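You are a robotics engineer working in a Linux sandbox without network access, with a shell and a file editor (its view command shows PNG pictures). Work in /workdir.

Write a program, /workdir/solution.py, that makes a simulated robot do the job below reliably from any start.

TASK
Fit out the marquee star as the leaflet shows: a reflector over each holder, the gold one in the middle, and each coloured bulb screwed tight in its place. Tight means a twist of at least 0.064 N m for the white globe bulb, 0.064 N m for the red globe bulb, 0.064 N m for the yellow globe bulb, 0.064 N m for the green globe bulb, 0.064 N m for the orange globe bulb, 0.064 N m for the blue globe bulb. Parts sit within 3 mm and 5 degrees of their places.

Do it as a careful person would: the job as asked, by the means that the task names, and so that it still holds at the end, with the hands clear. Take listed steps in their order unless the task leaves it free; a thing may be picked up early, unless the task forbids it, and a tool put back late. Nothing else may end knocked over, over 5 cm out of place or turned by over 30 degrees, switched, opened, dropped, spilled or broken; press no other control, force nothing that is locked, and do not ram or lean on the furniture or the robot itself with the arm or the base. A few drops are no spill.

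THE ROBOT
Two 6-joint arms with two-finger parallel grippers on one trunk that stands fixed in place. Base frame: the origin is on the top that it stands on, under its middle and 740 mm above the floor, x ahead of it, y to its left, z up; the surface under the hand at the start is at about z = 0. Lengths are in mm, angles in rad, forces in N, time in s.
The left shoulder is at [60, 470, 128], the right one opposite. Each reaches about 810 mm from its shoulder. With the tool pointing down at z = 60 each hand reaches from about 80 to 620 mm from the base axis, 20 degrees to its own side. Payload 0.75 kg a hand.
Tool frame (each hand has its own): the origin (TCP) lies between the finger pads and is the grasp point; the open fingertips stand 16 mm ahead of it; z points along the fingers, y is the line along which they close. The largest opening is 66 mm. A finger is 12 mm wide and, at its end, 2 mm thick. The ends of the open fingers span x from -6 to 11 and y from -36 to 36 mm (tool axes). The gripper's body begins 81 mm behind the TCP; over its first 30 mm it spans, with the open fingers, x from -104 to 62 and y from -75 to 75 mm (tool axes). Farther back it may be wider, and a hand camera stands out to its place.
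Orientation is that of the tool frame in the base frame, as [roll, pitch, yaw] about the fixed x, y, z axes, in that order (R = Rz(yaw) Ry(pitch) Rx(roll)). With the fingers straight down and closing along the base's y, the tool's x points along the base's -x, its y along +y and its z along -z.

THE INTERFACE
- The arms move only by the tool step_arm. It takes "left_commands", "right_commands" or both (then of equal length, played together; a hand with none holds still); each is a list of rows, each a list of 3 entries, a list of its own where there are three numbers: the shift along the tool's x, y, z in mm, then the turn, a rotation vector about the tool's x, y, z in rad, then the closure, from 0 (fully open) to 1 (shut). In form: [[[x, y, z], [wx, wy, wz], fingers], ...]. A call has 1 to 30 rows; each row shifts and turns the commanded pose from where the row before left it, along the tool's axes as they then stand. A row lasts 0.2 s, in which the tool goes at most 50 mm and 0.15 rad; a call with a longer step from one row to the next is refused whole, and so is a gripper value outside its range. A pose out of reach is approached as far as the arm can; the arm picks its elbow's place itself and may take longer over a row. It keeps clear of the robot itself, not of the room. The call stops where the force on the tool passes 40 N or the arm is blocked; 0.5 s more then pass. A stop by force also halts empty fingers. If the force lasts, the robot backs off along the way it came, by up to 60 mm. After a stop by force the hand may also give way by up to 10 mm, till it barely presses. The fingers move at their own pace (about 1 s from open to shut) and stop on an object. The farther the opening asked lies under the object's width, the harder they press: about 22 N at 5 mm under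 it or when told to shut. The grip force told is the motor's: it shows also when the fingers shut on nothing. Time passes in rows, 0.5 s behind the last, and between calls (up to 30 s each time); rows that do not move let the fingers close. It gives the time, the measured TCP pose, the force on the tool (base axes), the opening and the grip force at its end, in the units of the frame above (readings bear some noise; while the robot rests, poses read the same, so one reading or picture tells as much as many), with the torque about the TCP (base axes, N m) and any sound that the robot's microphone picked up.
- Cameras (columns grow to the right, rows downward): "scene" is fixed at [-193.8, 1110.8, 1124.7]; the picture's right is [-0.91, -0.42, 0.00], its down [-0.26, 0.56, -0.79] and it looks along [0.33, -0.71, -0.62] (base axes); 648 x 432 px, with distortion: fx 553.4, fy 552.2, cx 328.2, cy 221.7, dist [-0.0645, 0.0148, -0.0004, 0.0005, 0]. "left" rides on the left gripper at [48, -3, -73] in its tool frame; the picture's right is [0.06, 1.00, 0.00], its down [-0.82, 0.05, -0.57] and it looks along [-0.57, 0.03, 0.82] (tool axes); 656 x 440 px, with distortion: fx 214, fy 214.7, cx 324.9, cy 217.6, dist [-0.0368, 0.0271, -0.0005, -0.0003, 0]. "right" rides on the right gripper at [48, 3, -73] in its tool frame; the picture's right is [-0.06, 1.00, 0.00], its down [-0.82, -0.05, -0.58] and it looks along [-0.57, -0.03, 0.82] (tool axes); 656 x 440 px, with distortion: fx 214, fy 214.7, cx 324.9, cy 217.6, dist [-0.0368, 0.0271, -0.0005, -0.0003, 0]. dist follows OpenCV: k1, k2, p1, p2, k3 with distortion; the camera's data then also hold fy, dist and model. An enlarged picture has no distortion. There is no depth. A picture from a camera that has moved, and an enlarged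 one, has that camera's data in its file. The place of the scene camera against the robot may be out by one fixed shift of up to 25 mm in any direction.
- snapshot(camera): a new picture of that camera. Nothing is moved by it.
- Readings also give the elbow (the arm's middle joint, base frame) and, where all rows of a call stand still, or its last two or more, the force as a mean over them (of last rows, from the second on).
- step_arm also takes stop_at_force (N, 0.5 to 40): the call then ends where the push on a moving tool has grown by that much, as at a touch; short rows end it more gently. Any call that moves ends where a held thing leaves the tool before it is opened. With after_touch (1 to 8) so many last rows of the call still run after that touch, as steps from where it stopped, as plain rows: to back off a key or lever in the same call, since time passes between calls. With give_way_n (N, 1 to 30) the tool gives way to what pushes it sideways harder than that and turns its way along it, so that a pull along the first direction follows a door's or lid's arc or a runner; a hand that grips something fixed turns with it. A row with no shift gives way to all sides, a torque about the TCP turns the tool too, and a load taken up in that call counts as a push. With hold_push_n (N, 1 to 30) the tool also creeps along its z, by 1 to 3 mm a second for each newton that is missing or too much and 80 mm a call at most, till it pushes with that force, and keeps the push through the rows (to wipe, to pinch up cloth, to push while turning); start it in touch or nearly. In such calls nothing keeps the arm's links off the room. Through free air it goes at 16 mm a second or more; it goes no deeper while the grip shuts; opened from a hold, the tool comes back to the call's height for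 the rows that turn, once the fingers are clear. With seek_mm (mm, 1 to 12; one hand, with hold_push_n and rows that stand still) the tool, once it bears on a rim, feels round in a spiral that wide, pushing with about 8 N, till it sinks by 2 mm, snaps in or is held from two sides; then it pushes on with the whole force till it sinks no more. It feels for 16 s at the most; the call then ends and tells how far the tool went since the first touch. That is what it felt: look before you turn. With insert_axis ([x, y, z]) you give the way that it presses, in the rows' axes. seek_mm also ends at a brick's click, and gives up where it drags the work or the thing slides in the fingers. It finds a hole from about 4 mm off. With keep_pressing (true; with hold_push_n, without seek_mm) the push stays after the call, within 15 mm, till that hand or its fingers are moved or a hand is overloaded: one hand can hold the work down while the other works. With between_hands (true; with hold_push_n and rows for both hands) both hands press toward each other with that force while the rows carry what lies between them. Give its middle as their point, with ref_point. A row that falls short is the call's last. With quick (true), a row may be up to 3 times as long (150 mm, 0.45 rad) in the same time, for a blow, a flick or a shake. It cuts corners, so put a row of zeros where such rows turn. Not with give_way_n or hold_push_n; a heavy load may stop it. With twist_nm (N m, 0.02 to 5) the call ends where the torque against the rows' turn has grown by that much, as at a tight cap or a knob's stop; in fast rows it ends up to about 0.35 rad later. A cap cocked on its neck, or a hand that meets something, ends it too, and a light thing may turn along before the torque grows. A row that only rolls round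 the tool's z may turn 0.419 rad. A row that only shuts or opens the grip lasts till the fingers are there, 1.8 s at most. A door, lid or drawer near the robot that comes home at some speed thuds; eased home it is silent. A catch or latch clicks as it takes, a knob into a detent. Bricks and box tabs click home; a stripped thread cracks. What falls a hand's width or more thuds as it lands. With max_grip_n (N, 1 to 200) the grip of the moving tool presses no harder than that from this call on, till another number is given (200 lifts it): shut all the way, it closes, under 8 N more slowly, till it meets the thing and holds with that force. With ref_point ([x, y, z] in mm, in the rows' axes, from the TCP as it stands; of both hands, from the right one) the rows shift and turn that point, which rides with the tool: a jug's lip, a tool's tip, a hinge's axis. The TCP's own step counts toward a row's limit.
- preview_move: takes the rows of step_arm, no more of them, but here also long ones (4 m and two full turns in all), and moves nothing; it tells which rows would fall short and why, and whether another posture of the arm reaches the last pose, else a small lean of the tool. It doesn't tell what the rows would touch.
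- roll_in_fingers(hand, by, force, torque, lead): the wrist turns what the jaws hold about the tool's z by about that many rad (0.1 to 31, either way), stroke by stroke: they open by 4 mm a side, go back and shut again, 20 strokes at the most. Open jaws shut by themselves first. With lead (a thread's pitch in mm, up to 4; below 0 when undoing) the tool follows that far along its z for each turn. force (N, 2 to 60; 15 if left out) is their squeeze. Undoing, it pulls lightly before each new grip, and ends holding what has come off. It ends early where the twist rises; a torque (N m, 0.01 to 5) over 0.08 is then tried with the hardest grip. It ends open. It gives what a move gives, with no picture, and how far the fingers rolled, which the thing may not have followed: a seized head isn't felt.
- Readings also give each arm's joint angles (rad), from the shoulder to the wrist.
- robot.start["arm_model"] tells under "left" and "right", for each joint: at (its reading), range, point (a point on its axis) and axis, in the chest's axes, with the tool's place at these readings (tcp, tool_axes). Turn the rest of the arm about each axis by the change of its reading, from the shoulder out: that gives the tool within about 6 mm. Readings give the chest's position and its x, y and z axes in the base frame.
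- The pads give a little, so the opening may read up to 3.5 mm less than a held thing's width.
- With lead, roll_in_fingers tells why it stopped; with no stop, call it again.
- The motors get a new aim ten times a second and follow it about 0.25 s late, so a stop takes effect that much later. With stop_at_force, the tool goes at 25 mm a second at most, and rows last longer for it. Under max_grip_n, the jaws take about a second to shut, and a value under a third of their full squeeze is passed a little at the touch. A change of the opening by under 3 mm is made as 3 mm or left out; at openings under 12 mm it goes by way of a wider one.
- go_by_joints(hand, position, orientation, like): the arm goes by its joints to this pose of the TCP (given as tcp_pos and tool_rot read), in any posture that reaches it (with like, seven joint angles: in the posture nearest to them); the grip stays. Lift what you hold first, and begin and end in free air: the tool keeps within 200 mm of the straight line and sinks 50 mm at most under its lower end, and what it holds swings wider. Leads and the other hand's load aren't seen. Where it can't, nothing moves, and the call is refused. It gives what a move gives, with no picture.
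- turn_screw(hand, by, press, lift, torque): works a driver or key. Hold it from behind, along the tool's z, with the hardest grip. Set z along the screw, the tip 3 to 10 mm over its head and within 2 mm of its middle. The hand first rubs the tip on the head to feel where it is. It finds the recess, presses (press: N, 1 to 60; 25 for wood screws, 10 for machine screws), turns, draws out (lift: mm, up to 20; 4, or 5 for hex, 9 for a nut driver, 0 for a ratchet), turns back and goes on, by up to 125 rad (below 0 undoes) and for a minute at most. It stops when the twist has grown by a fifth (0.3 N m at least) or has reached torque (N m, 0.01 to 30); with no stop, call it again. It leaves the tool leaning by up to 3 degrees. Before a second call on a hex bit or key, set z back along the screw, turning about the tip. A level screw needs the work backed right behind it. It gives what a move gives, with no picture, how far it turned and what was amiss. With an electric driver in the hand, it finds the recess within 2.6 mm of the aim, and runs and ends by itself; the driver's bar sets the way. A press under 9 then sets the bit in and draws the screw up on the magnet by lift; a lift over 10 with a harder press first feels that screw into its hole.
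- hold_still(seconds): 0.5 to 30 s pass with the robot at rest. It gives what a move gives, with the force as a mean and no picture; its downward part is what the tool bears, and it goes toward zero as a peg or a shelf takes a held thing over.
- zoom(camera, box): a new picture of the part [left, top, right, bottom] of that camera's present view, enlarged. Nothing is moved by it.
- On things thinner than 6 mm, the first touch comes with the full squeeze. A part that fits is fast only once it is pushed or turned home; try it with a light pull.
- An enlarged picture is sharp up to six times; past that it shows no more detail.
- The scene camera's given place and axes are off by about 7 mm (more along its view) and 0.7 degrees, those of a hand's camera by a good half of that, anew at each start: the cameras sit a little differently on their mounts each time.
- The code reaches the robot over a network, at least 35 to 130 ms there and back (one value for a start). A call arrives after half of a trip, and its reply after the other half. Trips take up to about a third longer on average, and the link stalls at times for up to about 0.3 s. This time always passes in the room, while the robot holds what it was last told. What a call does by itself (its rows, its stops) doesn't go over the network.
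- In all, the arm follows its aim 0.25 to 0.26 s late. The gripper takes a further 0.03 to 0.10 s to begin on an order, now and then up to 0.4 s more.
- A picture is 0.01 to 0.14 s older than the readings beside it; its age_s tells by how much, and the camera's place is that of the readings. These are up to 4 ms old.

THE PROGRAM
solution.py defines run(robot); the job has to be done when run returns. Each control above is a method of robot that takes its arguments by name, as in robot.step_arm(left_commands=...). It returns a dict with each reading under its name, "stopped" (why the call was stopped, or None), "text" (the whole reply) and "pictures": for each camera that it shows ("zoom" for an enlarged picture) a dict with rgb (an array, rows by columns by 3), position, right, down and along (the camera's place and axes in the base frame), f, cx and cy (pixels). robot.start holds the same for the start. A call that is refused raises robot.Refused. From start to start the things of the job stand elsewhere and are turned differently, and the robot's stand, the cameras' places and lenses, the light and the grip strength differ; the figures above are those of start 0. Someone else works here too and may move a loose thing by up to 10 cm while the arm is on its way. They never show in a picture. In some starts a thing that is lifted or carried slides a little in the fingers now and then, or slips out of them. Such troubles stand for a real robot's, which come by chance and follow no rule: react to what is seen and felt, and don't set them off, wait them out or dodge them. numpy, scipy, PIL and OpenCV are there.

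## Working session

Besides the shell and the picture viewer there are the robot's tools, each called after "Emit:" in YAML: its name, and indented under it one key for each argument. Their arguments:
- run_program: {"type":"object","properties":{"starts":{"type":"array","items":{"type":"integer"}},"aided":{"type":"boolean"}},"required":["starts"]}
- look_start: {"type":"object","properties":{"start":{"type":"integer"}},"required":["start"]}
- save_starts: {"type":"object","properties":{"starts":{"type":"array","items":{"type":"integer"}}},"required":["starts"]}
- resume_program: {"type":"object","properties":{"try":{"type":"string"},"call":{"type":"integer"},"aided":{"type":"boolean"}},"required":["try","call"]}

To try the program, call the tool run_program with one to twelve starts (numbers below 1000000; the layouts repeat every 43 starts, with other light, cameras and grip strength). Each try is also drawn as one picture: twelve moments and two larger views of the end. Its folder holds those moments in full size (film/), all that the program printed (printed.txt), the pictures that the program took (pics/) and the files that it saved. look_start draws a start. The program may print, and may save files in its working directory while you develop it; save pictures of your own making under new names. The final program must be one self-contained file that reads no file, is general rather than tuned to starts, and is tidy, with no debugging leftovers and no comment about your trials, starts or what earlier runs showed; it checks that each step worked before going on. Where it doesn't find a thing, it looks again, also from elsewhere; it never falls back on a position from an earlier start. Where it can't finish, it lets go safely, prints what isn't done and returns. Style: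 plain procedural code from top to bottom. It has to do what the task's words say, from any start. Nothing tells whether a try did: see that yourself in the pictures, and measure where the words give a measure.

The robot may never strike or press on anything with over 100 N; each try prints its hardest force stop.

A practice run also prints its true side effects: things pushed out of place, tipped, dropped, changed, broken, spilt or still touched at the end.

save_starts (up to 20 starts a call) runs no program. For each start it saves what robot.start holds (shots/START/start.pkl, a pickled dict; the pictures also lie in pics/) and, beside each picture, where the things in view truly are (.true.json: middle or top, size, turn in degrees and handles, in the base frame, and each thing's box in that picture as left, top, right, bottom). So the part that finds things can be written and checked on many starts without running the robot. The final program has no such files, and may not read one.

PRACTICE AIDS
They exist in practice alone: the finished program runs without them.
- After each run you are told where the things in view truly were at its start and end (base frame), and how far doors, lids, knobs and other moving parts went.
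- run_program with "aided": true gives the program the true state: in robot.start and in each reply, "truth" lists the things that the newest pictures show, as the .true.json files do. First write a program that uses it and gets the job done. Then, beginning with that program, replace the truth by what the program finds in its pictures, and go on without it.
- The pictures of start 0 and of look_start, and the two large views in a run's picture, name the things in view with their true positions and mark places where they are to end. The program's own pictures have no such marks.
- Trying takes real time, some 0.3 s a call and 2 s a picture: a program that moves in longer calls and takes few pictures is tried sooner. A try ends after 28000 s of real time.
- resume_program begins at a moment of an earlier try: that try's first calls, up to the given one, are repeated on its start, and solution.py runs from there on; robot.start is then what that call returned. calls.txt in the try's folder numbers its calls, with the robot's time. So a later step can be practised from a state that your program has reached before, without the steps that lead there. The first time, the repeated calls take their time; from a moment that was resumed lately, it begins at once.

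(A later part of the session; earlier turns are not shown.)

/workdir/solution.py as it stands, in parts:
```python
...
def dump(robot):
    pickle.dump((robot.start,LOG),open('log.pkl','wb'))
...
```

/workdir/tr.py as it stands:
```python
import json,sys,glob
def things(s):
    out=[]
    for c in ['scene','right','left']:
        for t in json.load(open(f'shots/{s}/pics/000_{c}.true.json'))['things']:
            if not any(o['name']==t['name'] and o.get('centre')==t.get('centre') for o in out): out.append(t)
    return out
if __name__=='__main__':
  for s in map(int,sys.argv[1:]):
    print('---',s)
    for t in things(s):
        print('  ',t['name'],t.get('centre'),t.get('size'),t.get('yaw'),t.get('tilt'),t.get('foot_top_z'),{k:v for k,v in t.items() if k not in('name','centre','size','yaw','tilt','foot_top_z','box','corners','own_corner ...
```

View /workdir/pics/m.png

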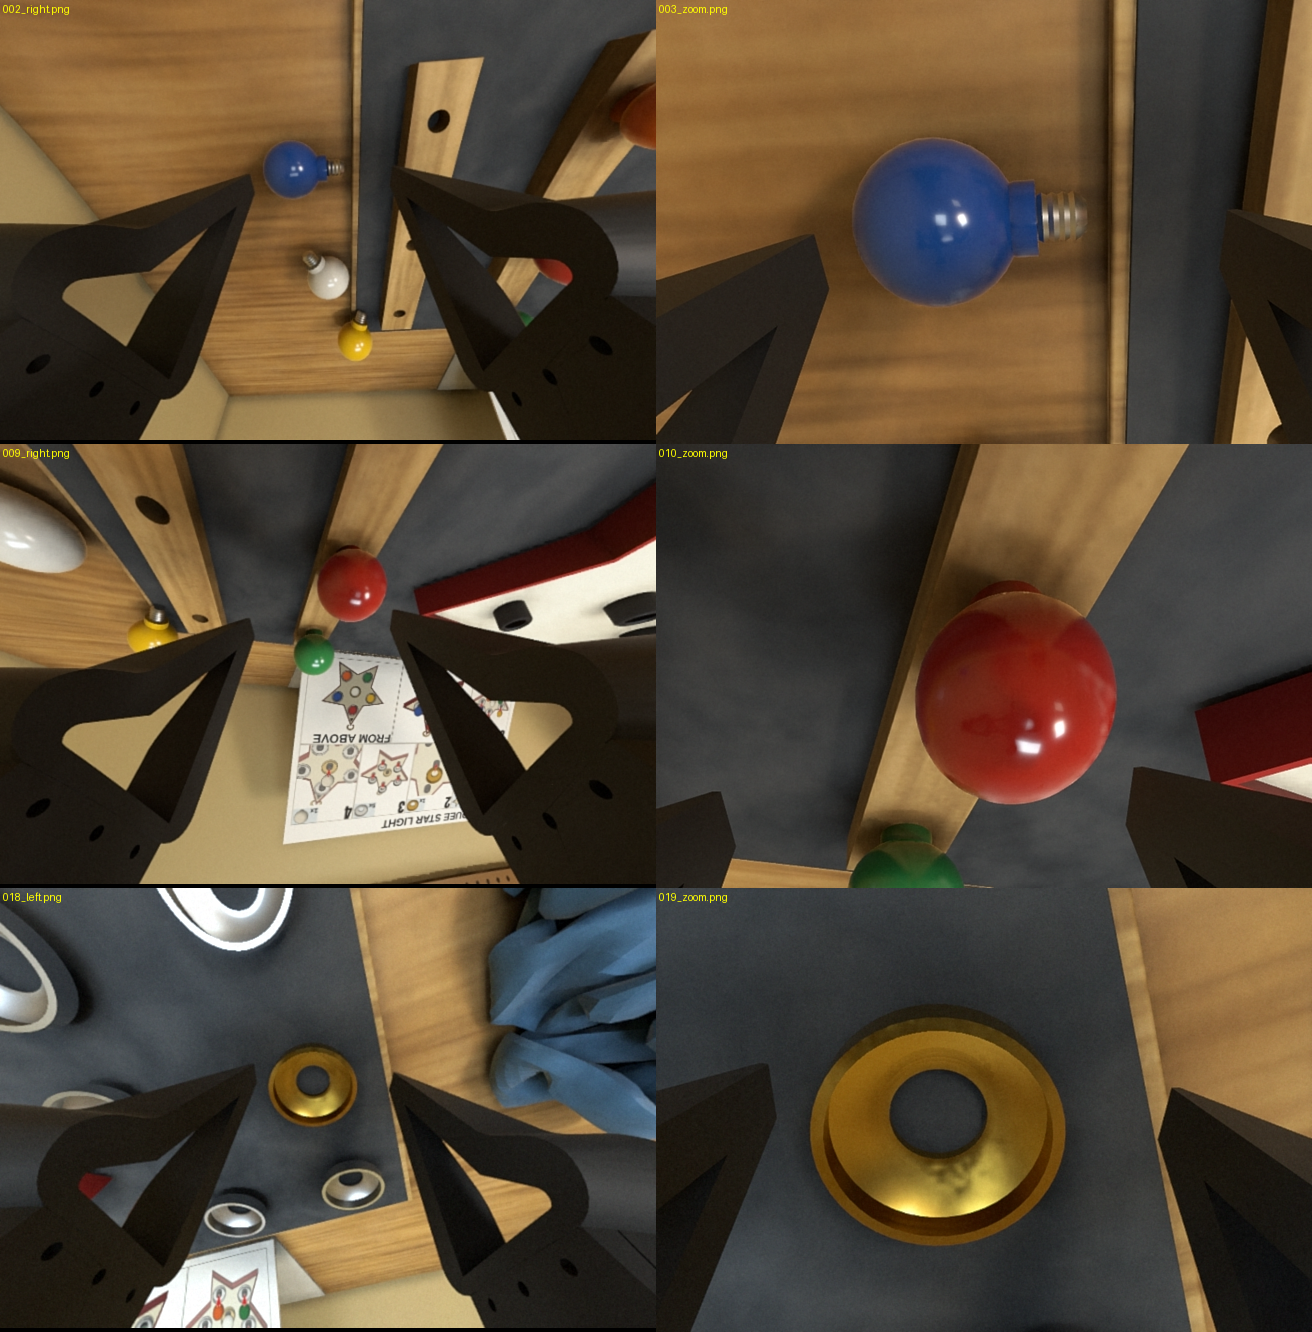

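```bash
cd /workdir; cat > t11.py <<'E'
import pickle,numpy as np,json
from tr import *
np.set_printoptions(precision=1,suppress=True,linewidth=200)
for s in range(30):
    st=pickle.load(open(f'shots/{s}/start.pkl','rb'));T=things(s)
    f=lambda k:[(t['centre'],t['yaw'],t['size']) for t in T if k(t['name'])]
    if s in(0,1,2,6,11,17,23): print(s,st['chest position'],st['left_tcp_pos'],st['right_tcp_pos'],f(lambda n:n=='marquee star'),f(lambda n:'leaflet' in n),f(lambda n:'shirt' in n))
print(sorted(set((tuple(t['centre']),t['yaw'],t['name']) for s in range(30) for t in things(s) if t['name']=='marquee star' or 'board' in t['name'])))
print(set(t['name'] for s in range(30) for t in things(s)))
print(st['arm_model']['right'],st.keys())
S=[pickle.load(open(f'shots/{s}/start.pkl','rb')) for s in range(30)]
for k in('chest position','left_tcp_pos','right_tcp_pos'): print(k,np.min([s[k] for s in S],0),np.max([s[k] for s in S],0))
print([ (t['centre'][0],t['centre'][1],t['yaw']) for s in range(30) for t in things(s) if 'leaflet' in t['name']])
E
python3 t11.py
```

```text
Traceback (most recent call last):
  File "/workdir/t11.py", line 7, in <module>
    if s in(0,1,2,6,11,17,23): print(s,st['chest position'],st['left_tcp_pos'],st['right_tcp_pos'],f(lambda n:n=='marquee star'),f(lambda n:'leaflet' in n),f(lambda n:'shirt' in n))
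                                                                                                                                                            ~^^^^^^^^^^^^^^^^^^^^^^^
  File "/workdir/t11.py", line 6, in <lambda>
    f=lambda k:[(t['centre'],t['yaw'],t['size']) for t in T if k(t['name'])]
                             ~^^^^^^^
KeyError: 'yaw'
```

```bash
cd /workdir; sed -i "s/t\['yaw'\]/t.get('yaw')/g" t11.py; python3 t11.py
```

```text
Traceback (most recent call last):
  File "/workdir/t11.py", line 7, in <module>
    if s in(0,1,2,6,11,17,23): print(s,st['chest position'],st['left_tcp_pos'],st['right_tcp_pos'],f(lambda n:n=='marquee star'),f(lambda n:'leaflet' in n),f(lambda n:'shirt' in n))
                                                                                                                                                            ~^^^^^^^^^^^^^^^^^^^^^^^
  File "/workdir/t11.py", line 6, in <lambda>
    f=lambda k:[(t['centre'],t.get('yaw'),t['size']) for t in T if k(t['name'])]
                                          ~^^^^^^^^
KeyError: 'size'
```

```bash
cd /workdir; sed -i "s/t\['size'\]/t.get('size')/g" t11.py; python3 t11.py; cat tr.py
```

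```text
0 [-0.1, 0.1, 127.8] [337.1, 109.0, 230.8] [280.3, -216.7, 318.5] [([376.0, -47.0, 32.0], -90.0, [291.0, 296.0, 41.0])] [([647.0, -63.0, 133.0], -89.0, [420.0, 193.0, 265.0])] [([353.0, 485.0, 46.0], None, None)]
1 [-0.1, -0.2, 127.9] [351.1, 51.7, 230.0] [339.4, -244.9, 232.7] [([376.0, -47.0, 32.0], -90.0, [291.0, 296.0, 41.0])] [([644.0, -47.0, 133.0], -90.0, [420.0, 193.0, 265.0])] []
2 [-0.1, -0.1, 128.1] [333.0, 121.9, 231.2] [322.4, -146.9, 231.2] [([376.0, -47.0, 32.0], -90.0, [291.0, 296.0, 41.0])] [([649.0, -18.0, 133.0], -89.0, [420.0, 193.0, 265.0])] [([353.0, 484.0, 46.0], None, None)]
6 [-0.0, 0.2, 127.8] [337.5, 108.7, 251.5] [307.8, -176.2, 293.5] [([326.0, -47.0, 32.0], -90.0, [291.0, 296.0, 41.0])] [([594.0, -47.0, 133.0], -90.0, [420.0, 193.0, 265.0])] [([302.0, 485.0, 46.0], None, None)]
11 [0.1, 0.1, 128.1] [340.0, 99.4, 230.8] [314.2, -163.7, 284.1] [([376.0, -47.0, 32.0], -90.0, [291.0, 296.0, 41.0])] [([648.0, -58.0, 133.0], -90.0, [420.0, 193.0, 265.0])] [([353.0, 485.0, 46.0], None, None)]
17 [0.0, -0.1, 128.0] [345.8, 78.6, 230.8] [346.5, -235.0, 253.6] [([376.0, -47.0, 32.0], -90.0, [291.0, 296.0, 41.0])] [([648.0, -86.0, 133.0], -91.0, [420.0, 193.0, 265.0])] []
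23 [-0.0, 0.0, 127.9] [284.3, 57.1, 273.0] [317.6, -156.6, 274.0] [([376.0, -47.0, 32.0], -90.0, [291.0, 296.0, 41.0])] [([648.0, -8.0, 133.0], -91.0, [420.0, 193.0, 265.0])] []
[((324.0, -47.0, 13.0), -90.0, 'black project board'), ((326.0, -47.0, 32.0), -90.0, 'marquee star'), ((374.0, -47.0, 13.0), -90.0, 'black project board'), ((376.0, -47.0, 32.0), -90.0, 'marquee star')]
{'red globe bulb', 'blue t-shirt', 'orange globe bulb', 'blue globe bulb', 'white globe bulb', 'gold reflector', 'marquee star', 'silver reflector', 'yellow globe bulb', 'marquee star leaflet', 'black project board', 'green globe bulb'}
{'at': [0.6709, -0.02286, 0.0, 1.50954, 0.0, 1.66609, 0.66968], 'range': [[-3.05433, 3.05433], [-1.81514, 1.22173], [0.0, 0.0], [0.03491, 3.10669], [-3.05433, 3.05433], [-1.8326, 2.19911], [-3.05433, 3.05433]], 'point': [[60.0, -470.0, -48.0], [60.0, -470.0, 0.0], [60.0, -470.0, 0.0], [101.3, -437.3, 301.3], [257.3, -313.3, 318.1], [335.4, -251.4, 326.5], [334.5, -252.1, 221.8]], 'axis': [[0.0, 0.0, 1.0], [-0.6217, 0.7832, 0.0], [0.0, 0.0, 0.0], [-0.6217, 0.7832, 0.0], [0.7805, 0.6195, 0.084], [-0.6217, 0.7832, 0.0], [-0.0088, -0.007, -0.9999]], 'slides': [False, False, False, False, False, False, False], 'tcp': [333.7, -252.8, 126.8], 'tool_axes': [[-1.0, -0.0005, 0.008], [-0.0005, 1.0, -0.007], [-0.008, -0.007, -0.9999]]} dict_keys(['stopped', 'text', 'time', 'left_tcp_pos', 'left_tool_rot', 'left_ft_force', 'left_torque', 'left_grip_width', 'left_grasp_force', 'left_joint angles', 'left_elbow', 'right_tcp_pos', 'right_tool_rot', 'right_ft_force', 'right_torque', 'right_grip_width', 'right_grasp_force', 'right_joint angles', 'right_elbow', 'chest position', 'chest axes', 'pictures', 'arm_model'])
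chest position [ -0.2  -0.2 127.8] [  0.2   0.2 128.2]
left_tcp_pos [284.3  46.6 229.9] [351.1 133.4 280.3]
right_tcp_pos [ 280.3 -252.7  231.2] [ 364.6 -145.6  318.5]
[(647.0, -63.0, -89.0), (644.0, -47.0, -90.0), (649.0, -18.0, -89.0), (644.0, -47.0, -90.0), (647.0, -35.0, -90.0), (644.0, -47.0, -90.0), (594.0, -47.0, -90.0), (644.0, -47.0, -90.0), (644.0, -47.0, -90.0), (648.0, -61.0, -91.0), (644.0, -47.0, -90.0), (648.0, -58.0, -90.0), (644.0, -47.0, -90.0), (644.0, -47.0, -90.0), (648.0, -65.0, -90.0), (644.0, -47.0, -90.0), (650.0, -48.0, -90.0), (648.0, -86.0, -91.0), (644.0, -47.0, -90.0), (644.0, -47.0, -90.0), (644.0, -47.0, -90.0), (644.0, -47.0, -90.0), (644.0, -47.0, -90.0), (648.0, -8.0, -91.0), (644.0, -47.0, -90.0), (652.0, -25.0, -90.0), (649.0, -34.0, -89.0), (644.0, -47.0, -90.0), (644.0, -47.0, -90.0), (651.0, -56.0, -91.0)]
import json,sys,glob
def things(s):
    out=[]
    for c in ['scene','right','left']:
        for t in json.load(open(f'shots/{s}/pics/000_{c}.true.json'))['things']:
            if not any(o['name']==t['name'] and o.get('centre')==t.get('centre') for o in out): out.append(t)
    return out
if __name__=='__main__':
  for s in map(int,sys.argv[1:]):
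    print('---',s)
    for t in things(s):
        print('  ',t['name'],t.get('centre'),t.get('size'),t.get('yaw'),t.get('tilt'),t.get('foot_top_z'),{k:v for k,v in t.items() if k not in('name','centre','size','yaw','tilt','foot_top_z','box','corners','own_corners')} or '')
```

```bash
mkdir -p /workdir/src; cd /workdir; df -h . | tail -1; cat > src/a_geometry.py <<'E'
import cv2
import numpy as np
from scipy import ndimage
from scipy.spatial.transform import Rotation

HANDS = ('left', 'right')
X, Y, Z = np.eye(3)
DEG = np.pi / 180


# ---------------------------------------------------------------- geometry

def frame(position=(0, 0, 0), rotvec=(0, 0, 0)):
    pose = np.eye(4)
    pose[:3, :3] = cv2.Rodrigues(np.array(rotvec, float))[0]
    pose[:3, 3] = position
    return pose


def turn(axis, angle):
    return frame(rotvec=axis * angle)


def inverse(pose):
    return np.linalg.inv(pose)


def carry(pose, points):
    return np.asarray(points) @ pose[:3, :3].T + pose[:3, 3]


def rotvec_of(pose):
    return Rotation.from_matrix(pose[:3, :3]).as_rotvec()


def norm(vectors):
    return np.linalg.norm(vectors, axis=-1)


def unit(vectors):
    return vectors / (norm(vectors)[..., None] + 1e-12)


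def heading(angle):
    return np.stack([np.cos(angle), np.sin(angle), np.zeros_like(angle)], -1)


def angle_between(a, b):
    return np.arccos(np.clip(unit(a) @ unit(b), -1, 1))


def swing(a, b):
    """The shortest turn that takes direction a to direction b."""
    return turn(unit(np.cross(a, b)), angle_between(a, b))


def tool_pose(position, yaw=0.0, lean=0.0):
    """Fingers down; with lean > 0 they point toward the heading yaw and the camera dips."""
    return frame(position, Z * yaw) @ turn(Y, np.pi - lean)


def lines(starts, ends, count, margin=0.06):
    share = np.linspace(margin, 1 - margin, count)[:, None]
    return starts[:, None] * (1 - share) + ends[:, None] * share


# ---------------------------------------------------------------- the arms

SHOULDER = {'left': np.array([60, 470, 127.8]), 'right': np.array([60, -470, 127.8])}
UPPER_ARM, FOREARM, HAND_LENGTH = 305.87, 300.0, 199.8
OPEN = 66.0

# How far a joint's aim has to lead it before friction lets it move.
STICTION = np.array([3.0, 17.0, 6.5, 2.5, 4.3, 3.3]) * 1e-3

# One estimate holds all that the pictures correct. Per arm: joint offsets, droop under gravity,
# base shift, tool shift and turn, and joint slack, which holds only near the present posture.
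# Then x, y and yaw of the star and of the board.
OFFSET, DROOP, BASE, TOOL, SLACK = slice(0, 6), slice(6, 10), slice(10, 13), slice(13, 19), slice(19, 25)
ARM = {'left': slice(0, 25), 'right': slice(25, 50)}
STAR, BOARD = slice(50, 53), slice(53, 56)
SLACK_SPREAD = np.array([0.12, 0.12, 0.15, 0.3, 0.3, 0.3]) * DEG
ARM_SPREAD = np.r_[np.full(6, 2.5 * DEG), np.array([0.4, 0.5, 1.0, 1.0]) * DEG, np.full(3, 1.5),
                   np.full(3, 1.0), np.full(3, 0.4 * DEG), SLACK_SPREAD]

belief = {}
arms = {}


def links(hand, q):
    """Frames of the shoulder, the elbow, the wrist and the tool."""
    shoulder = frame(SHOULDER[hand], Z * q[0]) @ turn(Y, q[1])
    elbow = shoulder @ frame(Z * UPPER_ARM, Y * q[2])
    wrist = elbow @ frame(Z * FOREARM, Z * q[3]) @ turn(Y, q[4])
    return shoulder, elbow, wrist, wrist @ frame(Z * HAND_LENGTH, Z * q[5])


def joints_of(hand, pose):
    wrist = pose[:3, 3] - HAND_LENGTH * pose[:3, 2] - SHOULDER[hand]
    bend = np.arccos(np.clip((wrist @ wrist - UPPER_ARM ** 2 - FOREARM ** 2) / (2 * UPPER_ARM * FOREARM), -1, 1))
    yaw = np.arctan2(wrist[1], wrist[0])
    pitch = (np.arctan2(np.hypot(wrist[0], wrist[1]), wrist[2])
             - np.arctan2(FOREARM * np.sin(bend), UPPER_ARM + FOREARM * np.cos(bend)))
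    rest = (turn(Z, yaw) @ turn(Y, pitch + bend))[:3, :3].T @ pose[:3, :3]
    return np.array([yaw, pitch, bend, np.arctan2(rest[1, 2], rest[0, 2]), np.arccos(np.clip(rest[2, 2], -1, 1)),
                     np.arctan2(rest[2, 1], -rest[2, 0])])


def gravity_torques(hand, q):
    """Rough load (N m) on the shoulder, elbow, forearm roll and wrist pitch."""
    shoulder, elbow, wrist, tool = links(hand, q)
    weights = np.array([carry(shoulder, Z * 150), carry(elbow, Z * 150), carry(tool, [-10, 0, -120])])
    joints = ((shoulder, 1, 0), (elbow, 1, 1), (elbow, 2, 2), (wrist, 1, 2))
    return np.array([0.009 * np.cross(link[:3, axis], Z) @ (weights[first:] - link[:3, 3]).sum(0)
                     for link, axis, first in joints])


def joint_errors(errors, torques):
    total = errors[OFFSET] + errors[SLACK]
    total[1:5] += errors[DROOP] * torques
    return total


def true_pose(hand, q=None, state=None, torques=None):
    """Where the tool really is at the joint readings q."""
    q = arms[hand]['q'] if q is None else q
    errors = (belief['mean'] if state is None else state)[ARM[hand]]
    torques = gravity_torques(hand, q) if torques is None else torques
    tool = links(hand, q + joint_errors(errors, torques))[3]
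    return frame(errors[BASE]) @ tool @ frame(*errors[TOOL].reshape(2, 3))


def readings_for(hand, pose):
    """The joint readings at which the tool really is at this pose."""
    errors = belief['mean'][ARM[hand]]
    q = joints_of(hand, frame(-errors[BASE]) @ pose @ inverse(frame(*errors[TOOL].reshape(2, 3))))
    return q - joint_errors(errors, gravity_torques(hand, q - errors[OFFSET]))


def read_pose(reply, hand):
    return frame(reply[hand + '_tcp_pos'], Rotation.from_euler('xyz', reply[hand + '_tool_rot']).as_rotvec())


def note(reply):
    """Takes over the readings of a reply. What is known of the slack fades as an arm travels."""
    for hand in HANDS:
        arm = arms[hand]
        q = joints_of(hand, read_pose(reply, hand))
        kept = np.exp(-np.abs(q - arm.get('q', q)) @ [2, 2, 2, 1, 1, 0.5])
        fade = np.ones(len(belief['mean']))
        fade[ARM[hand]][SLACK] = kept
        fresh = np.zeros(len(fade))
        fresh[ARM[hand]][SLACK] = (1 - kept ** 2) * SLACK_SPREAD ** 2
        belief['mean'] = belief['mean'] * fade
        belief['cov'] = belief['cov'] * np.outer(fade, fade) + np.diag(fresh)
        arm.update(q=q, reply=reply, width=reply[hand + '_grip_width'])
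    return reply


def forget_aim(hand):
    """After a call that moved the aim by itself, the aim is taken to be where the arm is."""
    arm = arms[hand]
    arm['aim'] = arm['q'] + arm['drag'][:, 0]
    arm['drag_cov'][:, 0, 0] += STICTION ** 2


def anchor(robot, hand):
    """Sets the arm's aim to a known pose; only in free air."""
    arm = arms[hand]
    forget_aim(hand)
    pose = links(hand, arm['aim'])[3]
    note(robot.go_by_joints(hand=hand, position=pose[:3, 3].tolist(), like=list(arm['reply'][hand + '_joint angles']),
                            orientation=Rotation.from_matrix(pose[:3, :3]).as_euler('xyz').tolist()))


def pieces(hand, a, b, step):
    """The way between two postures, cut so that no piece shifts or turns the tool by too much."""
    postures = np.linspace(a, b, 5)
    poses = [links(hand, q)[3] for q in postures]
    moves = [inverse(p) @ r for p, r in zip(poses, poses[1:])]
    count = max(max(norm(m[:3, 3]) / step, norm(rotvec_of(m)) * 320 / step) for m in moves) * 4
    return np.linspace(a, b, int(count) + 2)[1:]


def send(robot, hand, aims, **options):
    """Sends joint aims as rows; returns why the arm was stopped, or None."""
    arm = arms[hand]
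    aims = [q for a, b in zip([arm['aim']] + aims, aims) for q in pieces(hand, a, b, 45)]
    poses = [links(hand, q)[3] for q in [arm['aim']] + aims]
    moves = [inverse(a) @ b for a, b in zip(poses, poses[1:])]
    rows = [[move[:3, 3].tolist(), rotvec_of(move).tolist(), arm['closure']] for move in moves]
    arm['aim'] = aims[-1]
    for first in range(0, len(rows), 30):
        reply = note(robot.step_arm(**{hand + '_commands': rows[first:first + 30]}, **options))
        if reply['stopped']:
            forget_aim(hand)
            return reply['stopped']
    return None


def drive(robot, hand, postures, step=35, learn=True, **options):
    """Takes the joints through these readings, each aim leading its joint by what sag and friction take."""
    arm = arms[hand]
    sag, band = arm['drag'].T
    q, aims = arm['q'], []
    lead = np.clip(arm['aim'] - q - sag, -band, band)
    for posture in postures:
        for goal in pieces(hand, q, posture, step):
            lead = np.clip(lead + (goal - q) * STICTION * 3000, -band, band)
            aims.append(goal + sag + lead)
            q = goal
    travel = np.abs(q - arm['q']).sum()
    stopped = send(robot, hand, aims, **options)
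    if learn and not stopped:
        learn_drag(arm, lead / band, travel)
    return stopped


def learn_drag(arm, sense, travel):
    """A small Kalman filter per joint for its sag and its friction band."""
    for j in range(6):
        cov = arm['drag_cov'][j]
        cov += np.diag([0.25, 0.03]) * STICTION[j] ** 2 * min(travel + 0.02, 1.0)
        if abs(sense[j]) > 0.99:
            seen = np.array([1, sense[j]])
            gain = cov @ seen / (seen @ cov @ seen + (0.04 * STICTION[j]) ** 2)
            arm['drag'][j] += gain * (arm['aim'][j] - arm['q'][j] - seen @ arm['drag'][j])
            arm['drag'][j, 1] = np.clip(arm['drag'][j, 1], 0.4 * STICTION[j], 1.8 * STICTION[j])
            cov -= np.outer(gain, seen @ cov)


def slide(robot, hand, goal, step=12, **options):
    """Moves the tool in a straight line."""
    start = true_pose(hand)
    move = inverse(start) @ goal
    count = int(max(norm(move[:3, 3]) / step, norm(rotvec_of(move)) / 0.1)) + 1
    poses = [start @ frame(move[:3, 3] * s, rotvec_of(move) * s) for s in np.arange(1, count + 1) / count]
    return drive(robot, hand, [readings_for(hand, pose) for pose in poses], **options)


def miss(hand, goal, point=(0, 0, 0)):
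    return carry(goal, point) - carry(true_pose(hand), point)


def settle(robot, hand, goal, within=1.0, point=(0, 0, 0), tries=4):
    """Repeats a move until a point that rides with the tool is at its goal."""
    for _ in range(tries):
        if norm(miss(hand, goal, point) * [1, 1, 0.5]) < within:
            return True
        if slide(robot, hand, goal):
            return False
    return norm(miss(hand, goal, point) * [1, 1, 0.5]) < within


def set_grip(robot, hand, width, **options):
    arms[hand]['closure'] = float(np.clip(1 - width / OPEN, 0, 1))
    note(robot.step_arm(**{hand + '_commands': [[[0, 0, 0], [0, 0, 0], arms[hand]['closure']]]}, **options))
    return arms[hand]['width']


def wake_arms(robot):
    belief['mean'] = np.zeros(56)
    belief['cov'] = np.diag(np.r_[ARM_SPREAD, ARM_SPREAD, [80, 80, 0.3] * 2] ** 2)
    for hand in HANDS:
        side = 1 if hand == 'right' else -1
        lens = Rotation.from_euler('xyz', [-35.12, 0, 90 + 3.4 * side], degrees=True).as_rotvec()
        arms[hand] = {'closure': 0.0, 'held': None, 'mount': frame([48, 3 * side, -73], lens),
                      'drag': np.stack([np.zeros(6), STICTION], 1),
                      'drag_cov': np.array([np.diag([0.5, 0.06]) * s ** 2 for s in STICTION])}
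    note(robot.start)
    for hand in HANDS:
        anchor(robot, hand)
E
cat > src/b_camera.py <<'E'


# ---------------------------------------------------------------- pictures and edges

# The three edges that outline a finger, as corners in the tool frame with the gripper open.
FINGER = np.array([[13.45, 47.35, -11.2], [8.4, 33.26, 16.7], [-1.6, 33.0, 15.7], [-20.27, 38.22, -35.2]])


def as_picture(data, hand, zoom=1.0):
    arm = arms[hand]
    return {'hand': hand, 'q': arm['q'], 'width': arm['width'], 'zoom': zoom,
            'rgb': cv2.GaussianBlur(data['rgb'].astype(np.float32), (0, 0), 0.6 + 0.1 * zoom) + 1,
            'f': np.array([data['f'], data.get('fy', data['f'])]), 'centre': np.array([data['cx'], data['cy']]) - 0.5,
            'dist': np.array(data.get('dist', np.zeros(5)), float), 'pose': true_pose(hand) @ arm['mount']}


def snap(robot, hand):
    return as_picture(robot.snapshot(camera=hand)['pictures'][hand], hand)


def enlarge(robot, picture, point, radius):
    """An enlarged picture of what lies within radius of a point of the picture just taken."""
    height, width = picture['rgb'].shape[:2]
    middle = np.nan_to_num(project(picture, point))
    half = np.clip(radius * picture['f'][0] / norm(point - picture['pose'][:3, 3]), 45, 160) * np.array([1.48, 1])
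    middle = np.clip(middle, half, [width, height] - half)
    box = np.r_[middle - half, middle + half].round().astype(int).tolist()
    data = robot.zoom(camera=picture['hand'], box=box)['pictures']['zoom']
    return as_picture(data, picture['hand'], data['f'] / picture['f'][0])


def project(picture, points, pose=None):
    """Pixels of points; NaN for those behind the camera or far outside its view."""
    pose = picture['pose'] if pose is None else pose
    local = (points - pose[:3, 3]) @ pose[:3, :3]
    depth = np.where(local[..., 2] > 0.4 * norm(local), local[..., 2], np.nan)
    x, y = local[..., 0] / depth, local[..., 1] / depth
    k1, k2, p1, p2 = picture['dist'][:4]
    r2 = x * x + y * y
    radial = 1 + r2 * (k1 + r2 * k2)
    return np.stack([x * radial + 2 * p1 * x * y + p2 * (r2 + 2 * x * x),
                     y * radial + p1 * (r2 + 2 * y * y) + 2 * p2 * x * y], -1) * picture['f'] + picture['centre']


def sample(image, pixels):
    flat = np.nan_to_num(pixels, nan=-9).reshape(-1, 2).astype(np.float32)
    padded = np.resize(flat, (len(flat) // 1000 + 1, 1000, 2))
    values = cv2.remap(image, padded, None, cv2.INTER_LINEAR, borderMode=cv2.BORDER_REPLICATE)
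    return values.reshape(-1, *image.shape[2:])[:len(flat)].reshape(pixels.shape[:-1] + image.shape[2:])


def finger_corners(width):
    corners = FINGER - Y * (OPEN - min(width, OPEN)) / 2
    return np.array([corners, corners[::-1] * [1, -1, 1]])


def clear_view(picture):
    """A mask of the pixels that the hand's own fingers do not cover."""
    if 'clear' not in picture:
        mask = np.ones(picture['rgb'].shape[:2], np.uint8)
        right, left = project(picture, finger_corners(picture['width']), arms[picture['hand']]['mount'])
        for (far, tip, heel, low), side in ((right, 1), (left[::-1], -1)):
            outline = [far, tip, heel, low + 3 * (low - heel), [side * 9000, 9000], [side * 9000, far[1] - 150]]
            cv2.fillPoly(mask, [np.int32(outline)], 0)
        mask[[0, -1]] = mask[:, [0, -1]] = 0
        picture['clear'] = cv2.erode(mask, np.ones((3, 3), np.uint8), iterations=int(2 + picture['zoom']))
    return picture['clear']


def in_view(picture, pixels):
    return sample(clear_view(picture), pixels) > 0


def is_white(rgb):
    return (rgb.min(-1) > 0.55 * rgb.max(-1)) & (rgb[..., 1] > 80)


def is_red(rgb):
    return (rgb[..., 0] > 1.6 * rgb[..., 1]) & (rgb[..., 1] < 1.6 * rgb[..., 2]) & (rgb[..., 0] > 35)


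def is_wood(rgb):
    return (rgb[..., 0] > 1.45 * rgb[..., 2]) & (rgb[..., 0] < 1.8 * rgb[..., 1]) & (rgb[..., 1] > 1.1 * rgb[..., 2])


def is_mat(rgb):
    return (rgb[..., 0] < 1.25 * rgb[..., 2]) & (rgb[..., 2] < 1.6 * rgb[..., 0]) & (rgb.max(-1) < 150)


# Kinds of edge: from the colours inside and outside and the slope across, its strength and whether it is one.
def star_edge(inner, outer, slope):
    return -slope[..., 1], is_white(inner) & is_red(outer)


def holder_edge(inner, outer, slope):
    return slope[..., 0], (inner.max(-1) < 70) & (outer[..., 0] > 2 * inner[..., 0]) & ~is_red(inner)


def mat_edge(inner, outer, slope):
    return slope[..., 0], is_mat(inner) & is_wood(outer)


def rack_edge(inner, outer, slope):
    return -slope[..., 0], is_wood(inner) & is_mat(outer)


def hole_edge(inner, outer, slope):
    return slope[..., 0], is_wood(outer) & (inner[..., 0] < 0.75 * outer[..., 0])


def finger_edge(inner, outer, slope):
    return slope.mean(-1), inner.max(-1) < 110


def any_edge(inner, outer, slope):
    return norm(slope) / 1.7, True


def curve_normals(pixels):
    """Outward normals of curves that run counter-clockwise round their inside."""
    along = np.gradient(pixels, axis=-2)
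    return unit(np.stack([-along[..., 1], along[..., 0]], -1))


def find_edges(picture, kind, pixels, normals, reach):
    """For each pixel, how far along its normal the edge lies; NaN where there is none."""
    side = int(4 + picture['zoom'])
    count = int(2 * reach) + 1
    steps = np.arange(-count - side, count + side + 1) * 0.5
    places = pixels[:, None] + steps[:, None] * normals[:, None]
    profile = ndimage.gaussian_filter1d(sample(picture['rgb'], places), 1.0, axis=1)
    slope = np.gradient(profile, 0.5, axis=1)[:, side:-side]
    strength, fitting = kind(profile[:, :-2 * side], profile[:, 2 * side:], slope)
    if kind is not finger_edge:
        fitting = fitting & in_view(picture, places[:, side:-side])
    before, here, after = strength[:, :-2], strength[:, 1:-1], strength[:, 2:]
    steps = steps[side + 1:-side - 1]
    peaks = (here > before) & (here >= after) & (here > 2.0) & fitting[:, 1:-1]
    scores = peaks * np.sqrt(np.abs(here)) * np.exp(-(steps / reach) ** 2)
    best = np.arange(len(pixels)), scores.argmax(1)
    fine = 0.25 * (before - after)[best] / np.minimum((before - 2 * here + after)[best], -1e-6)
    return np.where(scores[best] > 0, steps[best[1]] + fine, np.nan)


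def fit_edges(model, mean, cov, reaches, start=None):
    """Moves a model's curves onto the edges in its pictures, held back by a prior.

    model(x) lists (picture, kind of edge, curves in pixels). Returns x, its covariance and,
    per entry, how many points lie on an edge and how many are in view."""
    values, vectors = np.linalg.eigh(cov)
    root = vectors * np.sqrt(np.maximum(values, 1e-14))
    v = np.zeros(len(mean)) if start is None else np.linalg.solve(root, start - mean)

    def all_pixels(entries):
        return np.concatenate([curves.reshape(-1, 2) for _, _, curves in entries])

    for reach in reaches:
        entries = model(mean + root @ v)
        normals = [curve_normals(curves).reshape(-1, 2) for _, _, curves in entries]
        gaps, scales, shown = [], [], []
        for (picture, kind, curves), normal in zip(entries, normals):
            pixels, scale = curves.reshape(-1, 2), picture['zoom'] ** (0.5 if reach < 3 else 1)
            seen = np.isfinite(normal[:, 0]) & (kind is finger_edge or in_view(picture, pixels))
            gap = np.full(len(pixels), np.nan)
            if seen.any():
                gap[seen] = find_edges(picture, kind, pixels[seen], normal[seen], reach * scale)
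            gaps.append(gap)
            scales.append(np.full(len(gap), scale))
            shown.append(seen.sum())
        here, normals, scales = all_pixels(entries), np.concatenate(normals), np.concatenate(scales)
        slopes = np.stack([((all_pixels(model(mean + root @ v + 1e-4 * column)) - here) * normals).sum(1) * 1e4
                           for column in root.T], 1) / scales[:, None]
        gap = np.concatenate(gaps) / scales
        used = np.isfinite(gap) & np.isfinite(slopes).all(1)
        gap, slopes, step = np.where(used, gap, 0), np.where(used[:, None], slopes, 0), np.zeros(len(v))
        for spread in reach * np.array([1.0, 0.5, 0.3, 0.2, 0.2]):
            weights = used / (1 + ((gap - slopes @ step) / spread) ** 2) ** 1.5 / (2 * spread) ** 2
            information = slopes.T @ (slopes * weights[:, None]) + np.eye(len(v))
            step = np.linalg.solve(information, slopes.T @ (weights * gap) - v)
        v = v + step
    close = np.split(used & (np.abs(gap - slopes @ step) < 0.7), np.cumsum([len(g) for g in gaps])[:-1])
    counts = np.array([[part.sum() for part in close], shown]).T
    return mean + root @ v, root @ np.linalg.inv(information) @ root.T, counts


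def calibrate_mount(hand, pictures):
    """Finds where the camera sits on the gripper from the outline of the open fingers."""
    picture = dict(pictures[0], rgb=np.max([p['rgb'] for p in pictures], 0))
    corners = finger_corners(OPEN)[:, ::-1]
    edges = lines(corners[:, :-1].reshape(-1, 3), corners[:, 1:].reshape(-1, 3), 12, 0.15)
    mount = arms[hand]['mount']
    normals = curve_normals(project(picture, edges, mount))
    shifts = np.mgrid[-14:15, -14:15, -14:15:2].reshape(3, -1).T
    pixels = project(picture, edges[:, ::2] - shifts[:, None, None], mount)
    light = ndimage.gaussian_filter(np.log(picture['rgb'].mean(2) + 15), 1.3)
    contrast = sample(light, pixels + 2 * normals[:, ::2]) - sample(light, pixels - 2 * normals[:, ::2])
    start = np.r_[shifts[np.clip(contrast, -0.3, 0.5).sum((1, 2)).argmax()], 0, 0, 0]

    def moved(x):
        return frame(x[:3]) @ mount @ frame(rotvec=x[3:])

    x, _, counts = fit_edges(lambda x: [(picture, finger_edge, project(picture, edges, moved(x)))], np.zeros(6),
                             np.diag(np.r_[[6.0] * 3, [0.35 * DEG] * 3] ** 2), (4, 2.5, 1.5, 1.5), start)
    arms[hand]['mount'] = moved(x)
    for picture in pictures:
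        picture.pop('clear', None)
    return counts[0, 0] > 0.5 * counts[0, 1]


# ---------------------------------------------------------------- the star and the board

FACE_Z, RIM_Z, HOLDER_Z, MAT_Z, RACK_Z = 36.8, 40.7, 51.7, 11.2, 26.0
HOLDER_RADIUS, RACK_HOLE_RADIUS = 9.8, 6.3

# In the star's frame x points to the hanger. Holder 0 is the middle one, the others run counter-clockwise.
STAR_CORNERS = heading(np.arange(10) * 36 * DEG) * np.array([146.0, 74.0] * 5)[:, None]
HOLDERS = np.vstack([np.zeros(3), heading(np.arange(5) * 72 * DEG) * 81.8]) + Z * HOLDER_Z

SQUARE = np.array([[1, -1, 0], [1, 1, 0], [-1, 1, 0], [-1, -1, 0]])
BOARD_FROM_STAR = np.array([21.7, 0, 0])
MAT_HALF, RACK_HALF = np.array([154, 364, 0]), np.array([124.7, 16.75, 0])
RACKS = np.array([[0, -214.7, 0], [0, -319.7, 0]])
RACK_HOLES = (RACKS[:, None] + np.outer([-95, 0, 95], X)).reshape(-1, 3) + Z * RACK_Z
CIRCLE = heading(np.linspace(0, 2 * np.pi, 17))

things = []


def placed(part, state=None):
    x, y, yaw = (belief['mean'] if state is None else state)[part]
    return frame([x, y, 0], Z * yaw)


def wall_edges(corners, eye, z_from_inside, z_from_outside, count):
    """The outline of a low wall: its foot or its top, by the side that the camera is on."""
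    ends = np.roll(corners, -1, 0)
    inside = np.cross(ends - corners, eye - corners)[:, 2] > 0
    return lines(corners, ends, count) + np.where(inside, z_from_inside, z_from_outside)[:, None, None] * Z


def landmarks(picture, camera, state):
    on_star, on_board = inverse(placed(STAR, state)) @ camera, inverse(placed(BOARD, state)) @ camera
    away = HOLDERS - on_star[:3, 3]
    far_halves = heading(np.arctan2(away[:, 1], away[:, 0])[:, None] + np.linspace(-1.5, 1.5, 9))
    racks = [wall_edges(rack + SQUARE * RACK_HALF, on_board[:3, 3], RACK_Z, MAT_Z, 12) for rack in RACKS]
    curves = ((star_edge, on_star, wall_edges(STAR_CORNERS, on_star[:3, 3], FACE_Z, RIM_Z, 16)),
              (holder_edge, on_star, HOLDERS[:, None] + HOLDER_RADIUS * far_halves),
              (mat_edge, on_board, wall_edges(SQUARE * MAT_HALF, on_board[:3, 3], MAT_Z, MAT_Z, 50)),
              (rack_edge, on_board, np.concatenate(racks)),
              (hole_edge, on_board, RACK_HOLES[:, None] + RACK_HOLE_RADIUS * CIRCLE))
    return [(picture, kind, project(picture, points, pose)) for kind, pose, points in curves]


def locate(pictures, reaches=None, kinds=5):
    """Corrects the estimate by the landmarks in pictures of one posture; returns the counts of edge points."""
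    hand, q = pictures[0]['hand'], pictures[0]['q']
    torques = gravity_torques(hand, q)
    cov = belief['cov'].copy()
    cov[ARM[hand], ARM[hand]][SLACK, SLACK] += np.diag(SLACK_SPREAD ** 2) * 0.2
    cov[STAR, STAR] += np.diag([0.1, 0.1, 0.0005]) ** 2
    free = np.r_[ARM[hand], STAR, BOARD]
    prior = cov[np.ix_(free, free)]

    def model(x):
        state = belief['mean'].copy()
        state[free] = x
        camera = true_pose(hand, q, state, torques) @ arms[hand]['mount']
        return [entry for picture in pictures for entry in landmarks(picture, camera, state)[:kinds]]

    x, posterior, counts = fit_edges(model, belief['mean'][free], prior, reaches or (9, 4, 2, 1.5))
    gain = np.linalg.solve(prior, cov[free]).T
    belief['mean'] = belief['mean'] + gain @ (x - belief['mean'][free])
    cov -= gain @ (prior - posterior) @ gain.T
    belief['cov'] = (cov + cov.T) / 2
    for picture in pictures:
        picture['pose'] = true_pose(hand, q) @ arms[hand]['mount']
    return counts.reshape(len(pictures), kinds, 2).sum(0)


def search_star(picture):
    """The x, y and yaw (but for fifths of a turn) at which a white star with a red rim fits best."""
    cell, corner = 3.0, np.array([-50.0, -600.0])
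    ground = np.dstack([*(np.mgrid[:300, :400] * cell + corner[:, None, None]), np.full((300, 400), FACE_Z)])
    pixels = project(picture, ground)
    colours, seen = sample(picture['rgb'], pixels), in_view(picture, pixels)
    white, red = np.float32(is_white(colours) & seen), np.float32(is_red(colours) & seen)
    best = (-np.inf,)
    for yaw in np.arange(0, 72, 4) * DEG:
        shape = np.zeros((121, 121), np.uint8)
        cv2.fillPoly(shape, [np.int32(carry(turn(Z, yaw), STAR_CORNERS)[:, 1::-1] / cell + 60.5)], 1)
        rim = np.float32(cv2.dilate(shape, np.ones((3, 3), np.uint8), iterations=4) - shape)
        score = cv2.filter2D(white, -1, shape - 2 * rim) + cv2.filter2D(red, -1, rim - shape)
        at = np.unravel_index(score.argmax(), score.shape)
        best = max(best, (score[at], *(np.array(at) * cell + corner), yaw))
    return np.array(best[1:])


def hanger_darkness(picture):
    """How dark each point of the star is where the hanger's black mark would be; NaN if unseen."""
    spots = np.array([[r, side, FACE_Z] for r in (120, 124, 128, 132) for side in (-1.5, 1.5)])
    points = np.array([carry(placed(STAR) @ turn(Z, k * 72 * DEG), spots) for k in range(5)])
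    pixels = project(picture, points)
    light = np.log(sample(picture['rgb'], pixels)[..., 1]).mean(1)
    light[~in_view(picture, pixels).all(1)] = np.nan
    return -light
E
cat > dev/harness.py <<'E'


import pickle as _pickle, time as _time, traceback as _tb
np.set_printoptions(precision=2, suppress=True, linewidth=220)
_OUT = open('out.txt', 'w')
_LOG = []
_KEEP = []
def say(*a):
    print('[%d %.0f]' % (len(_LOG), arms['left']['reply']['time'] if arms.get('left', {}).get('reply') else 0), *a, file=_OUT, flush=True)
def keep(*a): _KEEP.append((len(_LOG),) + a)
class _Rec:
    def __init__(s, r): s._r = r; s.start = r.start; s.Refused = r.Refused
    def __getattr__(s, name):
        def call(**kw):
            r = getattr(s._r, name)(**kw)
            slim = dict(r)
            if r.get('pictures'): slim['pictures'] = {k: {a: b for a, b in p.items() if a != 'rgb'} for k, p in r['pictures'].items()}
            _LOG.append((name, kw, slim))
            if r.get('stopped'): say('STOPPED', name, r['stopped'])
            return r
        return call
_run = run
def run(robot):
    try: _run(_Rec(robot))
    except Exception: say(_tb.format_exc()); print('CRASH', _tb.format_exc()[-300:])
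    _pickle.dump((robot.start, _LOG, _KEEP), open('log.pkl', 'wb'))
E
cat > build.sh <<'E'
#!/bin/bash
# build.sh files... -> solution.py (dev build with harness)
cat "$@" dev/harness.py > solution.py
python3 -m py_compile solution.py
E
chmod +x build.sh
cat > dev/e1.py <<'E'


def run(robot):
    wake_arms(robot)
    V={'left':[([330,0,300],-50,-10),([330,100,280],-45,-20),([300,230,250],-30,-25),([430,200,250],-30,-25),([370,300,220],-20,-10)],
       'right':[([330,-90,300],50,-10),([330,-230,280],40,-25),([450,-260,250],25,-25),([430,-440,250],0,-25),([280,-440,250],0,-25)]}
    for h in HANDS:
        P=[as_picture(robot.start['pictures'][h],h)]
        for p,y,l in V[h]:
            g=tool_pose(p,y*DEG,l*DEG)
            drive(robot,h,[readings_for(h,g)]);say(h,'miss',miss(h,g),arms[h]['q'])
            P.append(snap(robot,h));keep('pic',h,arms[h]['q'],arms[h]['width'])
        rng=np.random.default_rng(1)
        s=1 if h=='left' else -1
        for k in range(10):
            if k%2==0: g=tool_pose([rng.uniform(280,420),s*rng.uniform(20,150)-47*(s<0),rng.uniform(130,170)],-s*rng.uniform(20,80)*DEG,rng.uniform(-5,25)*DEG);drive(robot,h,[readings_for(h,g)])
            else: g=frame(rng.normal(size=3)*[3,3,8])@g;slide(robot,h,g)
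            out=[miss(h,g)]
            for i in range(4):
                slide(robot,h,g);out.append(miss(h,g))
            say(h,k,*[o.round(1) for o in out],'sag',arms[h]['drag'][:,0]*1e3,'band',arms[h]['drag'][:,1]*1e3)
            if k%2==0: snap(robot,h);keep('pic',h,arms[h]['q'],arms[h]['width'])
        drive(robot,h,[readings_for(h,tool_pose([300,s*300,250],-s*30*DEG,0))])
E
./build.sh src/a_geometry.py src/b_camera.py dev/e1.py
```

```text
/dev/vda        252G  1.8G   80G   3% /
```

Emit:
run_program:
  starts: [0,5,6]

```text
start 0: the program ran to its end; ended at 196 s after 147 calls; force stops 0; side effects: none; picture: runs/009_start0/film.png
truly, at the start (base frame, mm): gold reflector middle [542.0, 235.0, 16.0], turned 14.0 degrees; silver reflector middle [469.0, 273.0, 20.0], turned -90.0 degrees; silver reflector middle [279.0, 168.0, 20.0], turned -90.0 degrees; silver reflector middle [374.0, 168.0, 20.0], turned -90.0 degrees; silver reflector middle [469.0, 168.0, 20.0], turned -90.0 degrees; silver reflector middle [204.0, 256.0, 15.0], turned -70.0 degrees; white globe bulb middle [361.0, -440.0, 20.0], turned 12.0 degrees; red globe bulb middle [339.0, -231.0, 33.0], turned 86.0 degrees; yellow globe bulb middle [500.0, -414.0, 31.0], turned -106.0 degrees; green globe bulb middle [469.0, -262.0, 42.0], turned -90.0 degrees; orange globe bulb middle [529.0, -345.0, 31.0], turned 88.0 degrees; blue globe bulb middle [220.0, -433.0, 20.0], turned 79.0 degrees; marquee star middle [376.0, -47.0, 32.0], turned -90.0 degrees; black project board middle [374.0, -47.0, 13.0], turned -90.0 degrees; marquee star leaflet middle [647.0, -63.0, 133.0], turned -89.0 degrees; blue t-shirt middle [353.0, 485.0, 46.0], its own corners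 (two of the hem, then the upper outer ends) [[310.0, 386.0, 2.0], [328.0, 418.0, 1.0], [392.0, 388.0, 30.0], [378.0, 389.0, 4.0]], the middle of its top edge [374.0, 543.0, 79.0], 12% lying open
truly, at the end (base frame, mm): gold reflector middle [542.0, 235.0, 16.0], turned 14.0 degrees; silver reflector middle [469.0, 273.0, 20.0], turned -90.0 degrees; silver reflector middle [279.0, 168.0, 20.0], turned -90.0 degrees; silver reflector middle [374.0, 168.0, 20.0], turned -90.0 degrees; silver reflector middle [469.0, 168.0, 20.0], turned -90.0 degrees; silver reflector middle [204.0, 256.0, 15.0], turned -70.0 degrees; white globe bulb middle [361.0, -440.0, 20.0], turned 12.0 degrees; red globe bulb middle [339.0, -231.0, 33.0], turned 86.0 degrees; yellow globe bulb middle [500.0, -414.0, 31.0], turned -106.0 degrees; green globe bulb middle [469.0, -262.0, 42.0], turned -90.0 degrees; orange globe bulb middle [529.0, -345.0, 31.0], turned 88.0 degrees; blue globe bulb middle [220.0, -433.0, 20.0], turned 79.0 degrees; blue t-shirt middle [353.0, 485.0, 46.0], its own corners (two of the hem, then the upper outer ends) [[310.0, 386.0, 2.0], [328.0, 418.0, 1.0], [392.0, 388.0, 30.0], [378.0, 389.0, 4.0]], the middle of its top edge [374.0, 543.0, 79.0], 12% lying open; marquee star middle [376.0, -47.0, 32.0], turned -90.0 degrees; black project board middle [374.0, -47.0, 13.0], turned -90.0 degrees

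start 5: the program ran to its end; ended at 146 s after 134 calls; force stops 0; side effects: none; picture: runs/009_start5/film.png
truly, at the start (base frame, mm): gold reflector middle [374.0, 273.0, 20.0], turned -90.0 degrees; silver reflector middle [540.0, 308.0, 17.0], turned -84.0 degrees; silver reflector middle [216.0, 268.0, 20.0], turned -1.0 degrees; silver reflector middle [374.0, 168.0, 20.0], turned -90.0 degrees; silver reflector middle [469.0, 168.0, 20.0], turned -90.0 degrees; silver reflector middle [279.0, 273.0, 20.0], turned -90.0 degrees; white globe bulb middle [438.0, -442.0, 20.0], turned 126.0 degrees; red globe bulb middle [360.0, -201.0, 35.0], turned 102.0 degrees; yellow globe bulb middle [512.0, -300.0, 31.0], turned -179.0 degrees; green globe bulb middle [469.0, -262.0, 42.0], turned -90.0 degrees; orange globe bulb middle [279.0, -262.0, 42.0], turned -90.0 degrees; blue globe bulb middle [277.0, -464.0, 20.0], turned -111.0 degrees; marquee star middle [376.0, -47.0, 32.0], turned -90.0 degrees; black project board middle [374.0, -47.0, 13.0], turned -90.0 degrees; marquee star leaflet middle [644.0, -47.0, 133.0], turned -90.0 degrees; blue t-shirt middle [353.0, 485.0, 46.0], its own corners (two of the hem, then the upper outer ends) [[310.0, 386.0, 2.0], [328.0, 418.0, 1.0], [392.0, 388.0, 30.0], [378.0, 389.0, 4.0]], the middle of its top edge [374.0, 543.0, 79.0], 12% lying open
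truly, at the end (base frame, mm): gold reflector middle [374.0, 273.0, 20.0], turned -90.0 degrees; silver reflector middle [540.0, 308.0, 17.0], turned -84.0 degrees; silver reflector middle [216.0, 268.0, 20.0], turned -1.0 degrees; silver reflector middle [374.0, 168.0, 20.0], turned -90.0 degrees; silver reflector middle [469.0, 168.0, 20.0], turned -90.0 degrees; silver reflector middle [279.0, 273.0, 20.0], turned -90.0 degrees; white globe bulb middle [438.0, -442.0, 20.0], turned 126.0 degrees; red globe bulb middle [360.0, -201.0, 35.0], turned 102.0 degrees; yellow globe bulb middle [512.0, -300.0, 31.0], turned -179.0 degrees; green globe bulb middle [469.0, -262.0, 42.0], turned -90.0 degrees; orange globe bulb middle [279.0, -262.0, 42.0], turned -90.0 degrees; blue globe bulb middle [277.0, -464.0, 20.0], turned -111.0 degrees; marquee star middle [376.0, -47.0, 32.0], turned -90.0 degrees; blue t-shirt middle [353.0, 485.0, 46.0], its own corners (two of the hem, then the upper outer ends) [[310.0, 386.0, 2.0], [328.0, 418.0, 1.0], [392.0, 388.0, 30.0], [378.0, 389.0, 4.0]], the middle of its top edge [374.0, 543.0, 79.0], 12% lying open; black project board middle [374.0, -47.0, 13.0], turned -90.0 degrees

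start 6: the program ran to its end; ended at 139 s after 134 calls; force stops 0; side effects: none; picture: runs/009_start6/film.png
truly, at the start (base frame, mm): gold reflector middle [324.0, 273.0, 20.0], turned -90.0 degrees; silver reflector middle [419.0, 273.0, 20.0], turned -90.0 degrees; silver reflector middle [229.0, 168.0, 20.0], turned -90.0 degrees; silver reflector middle [324.0, 168.0, 20.0], turned -90.0 degrees; silver reflector middle [419.0, 168.0, 20.0], turned -90.0 degrees; silver reflector middle [155.0, 303.0, 15.0], turned 40.0 degrees; white globe bulb middle [255.0, -451.0, 19.0], turned 20.0 degrees; red globe bulb middle [324.0, -262.0, 42.0], turned -90.0 degrees; yellow globe bulb middle [456.0, -401.0, 30.0], turned 116.0 degrees; green globe bulb middle [482.0, -155.0, 31.0], turned -132.0 degrees; orange globe bulb middle [235.0, -190.0, 35.0], turned -8.0 degrees; blue globe bulb middle [207.0, -461.0, 20.0], turned 140.0 degrees; marquee star middle [326.0, -47.0, 32.0], turned -90.0 degrees; black project board middle [324.0, -47.0, 13.0], turned -90.0 degrees; marquee star leaflet middle [594.0, -47.0, 133.0], turned -90.0 degrees; blue t-shirt middle [302.0, 485.0, 46.0], its own corners (two of the hem, then the upper outer ends) [[260.0, 386.0, 2.0], [278.0, 418.0, 2.0], [342.0, 388.0, 30.0], [328.0, 389.0, 4.0]], the middle of its top edge [324.0, 543.0, 79.0], 12% lying open
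truly, at the end (base frame, mm): silver reflector middle [419.0, 273.0, 20.0], turned -90.0 degrees; silver reflector middle [229.0, 168.0, 20.0], turned -90.0 degrees; silver reflector middle [324.0, 168.0, 20.0], turned -90.0 degrees; silver reflector middle [419.0, 168.0, 20.0], turned -90.0 degrees; silver reflector middle [155.0, 303.0, 15.0], turned 40.0 degrees; white globe bulb middle [255.0, -451.0, 19.0], turned 20.0 degrees; red globe bulb middle [324.0, -262.0, 42.0], turned -90.0 degrees; yellow globe bulb middle [456.0, -401.0, 30.0], turned 116.0 degrees; green globe bulb middle [482.0, -155.0, 31.0], turned -132.0 degrees; orange globe bulb middle [235.0, -190.0, 35.0], turned -8.0 degrees; blue globe bulb middle [207.0, -461.0, 20.0], turned 140.0 degrees; marquee star middle [326.0, -47.0, 32.0], turned -90.0 degrees; blue t-shirt middle [302.0, 485.0, 46.0], its own corners (two of the hem, then the upper outer ends) [[260.0, 386.0, 2.0], [278.0, 418.0, 2.0], [342.0, 388.0, 30.0], [328.0, 389.0, 4.0]], the middle of its top edge [324.0, 543.0, 79.0], 12% lying open; black project board middle [324.0, -47.0, 13.0], turned -90.0 degrees; marquee star leaflet middle [594.0, -47.0, 133.0], turned -90.0 degrees
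```

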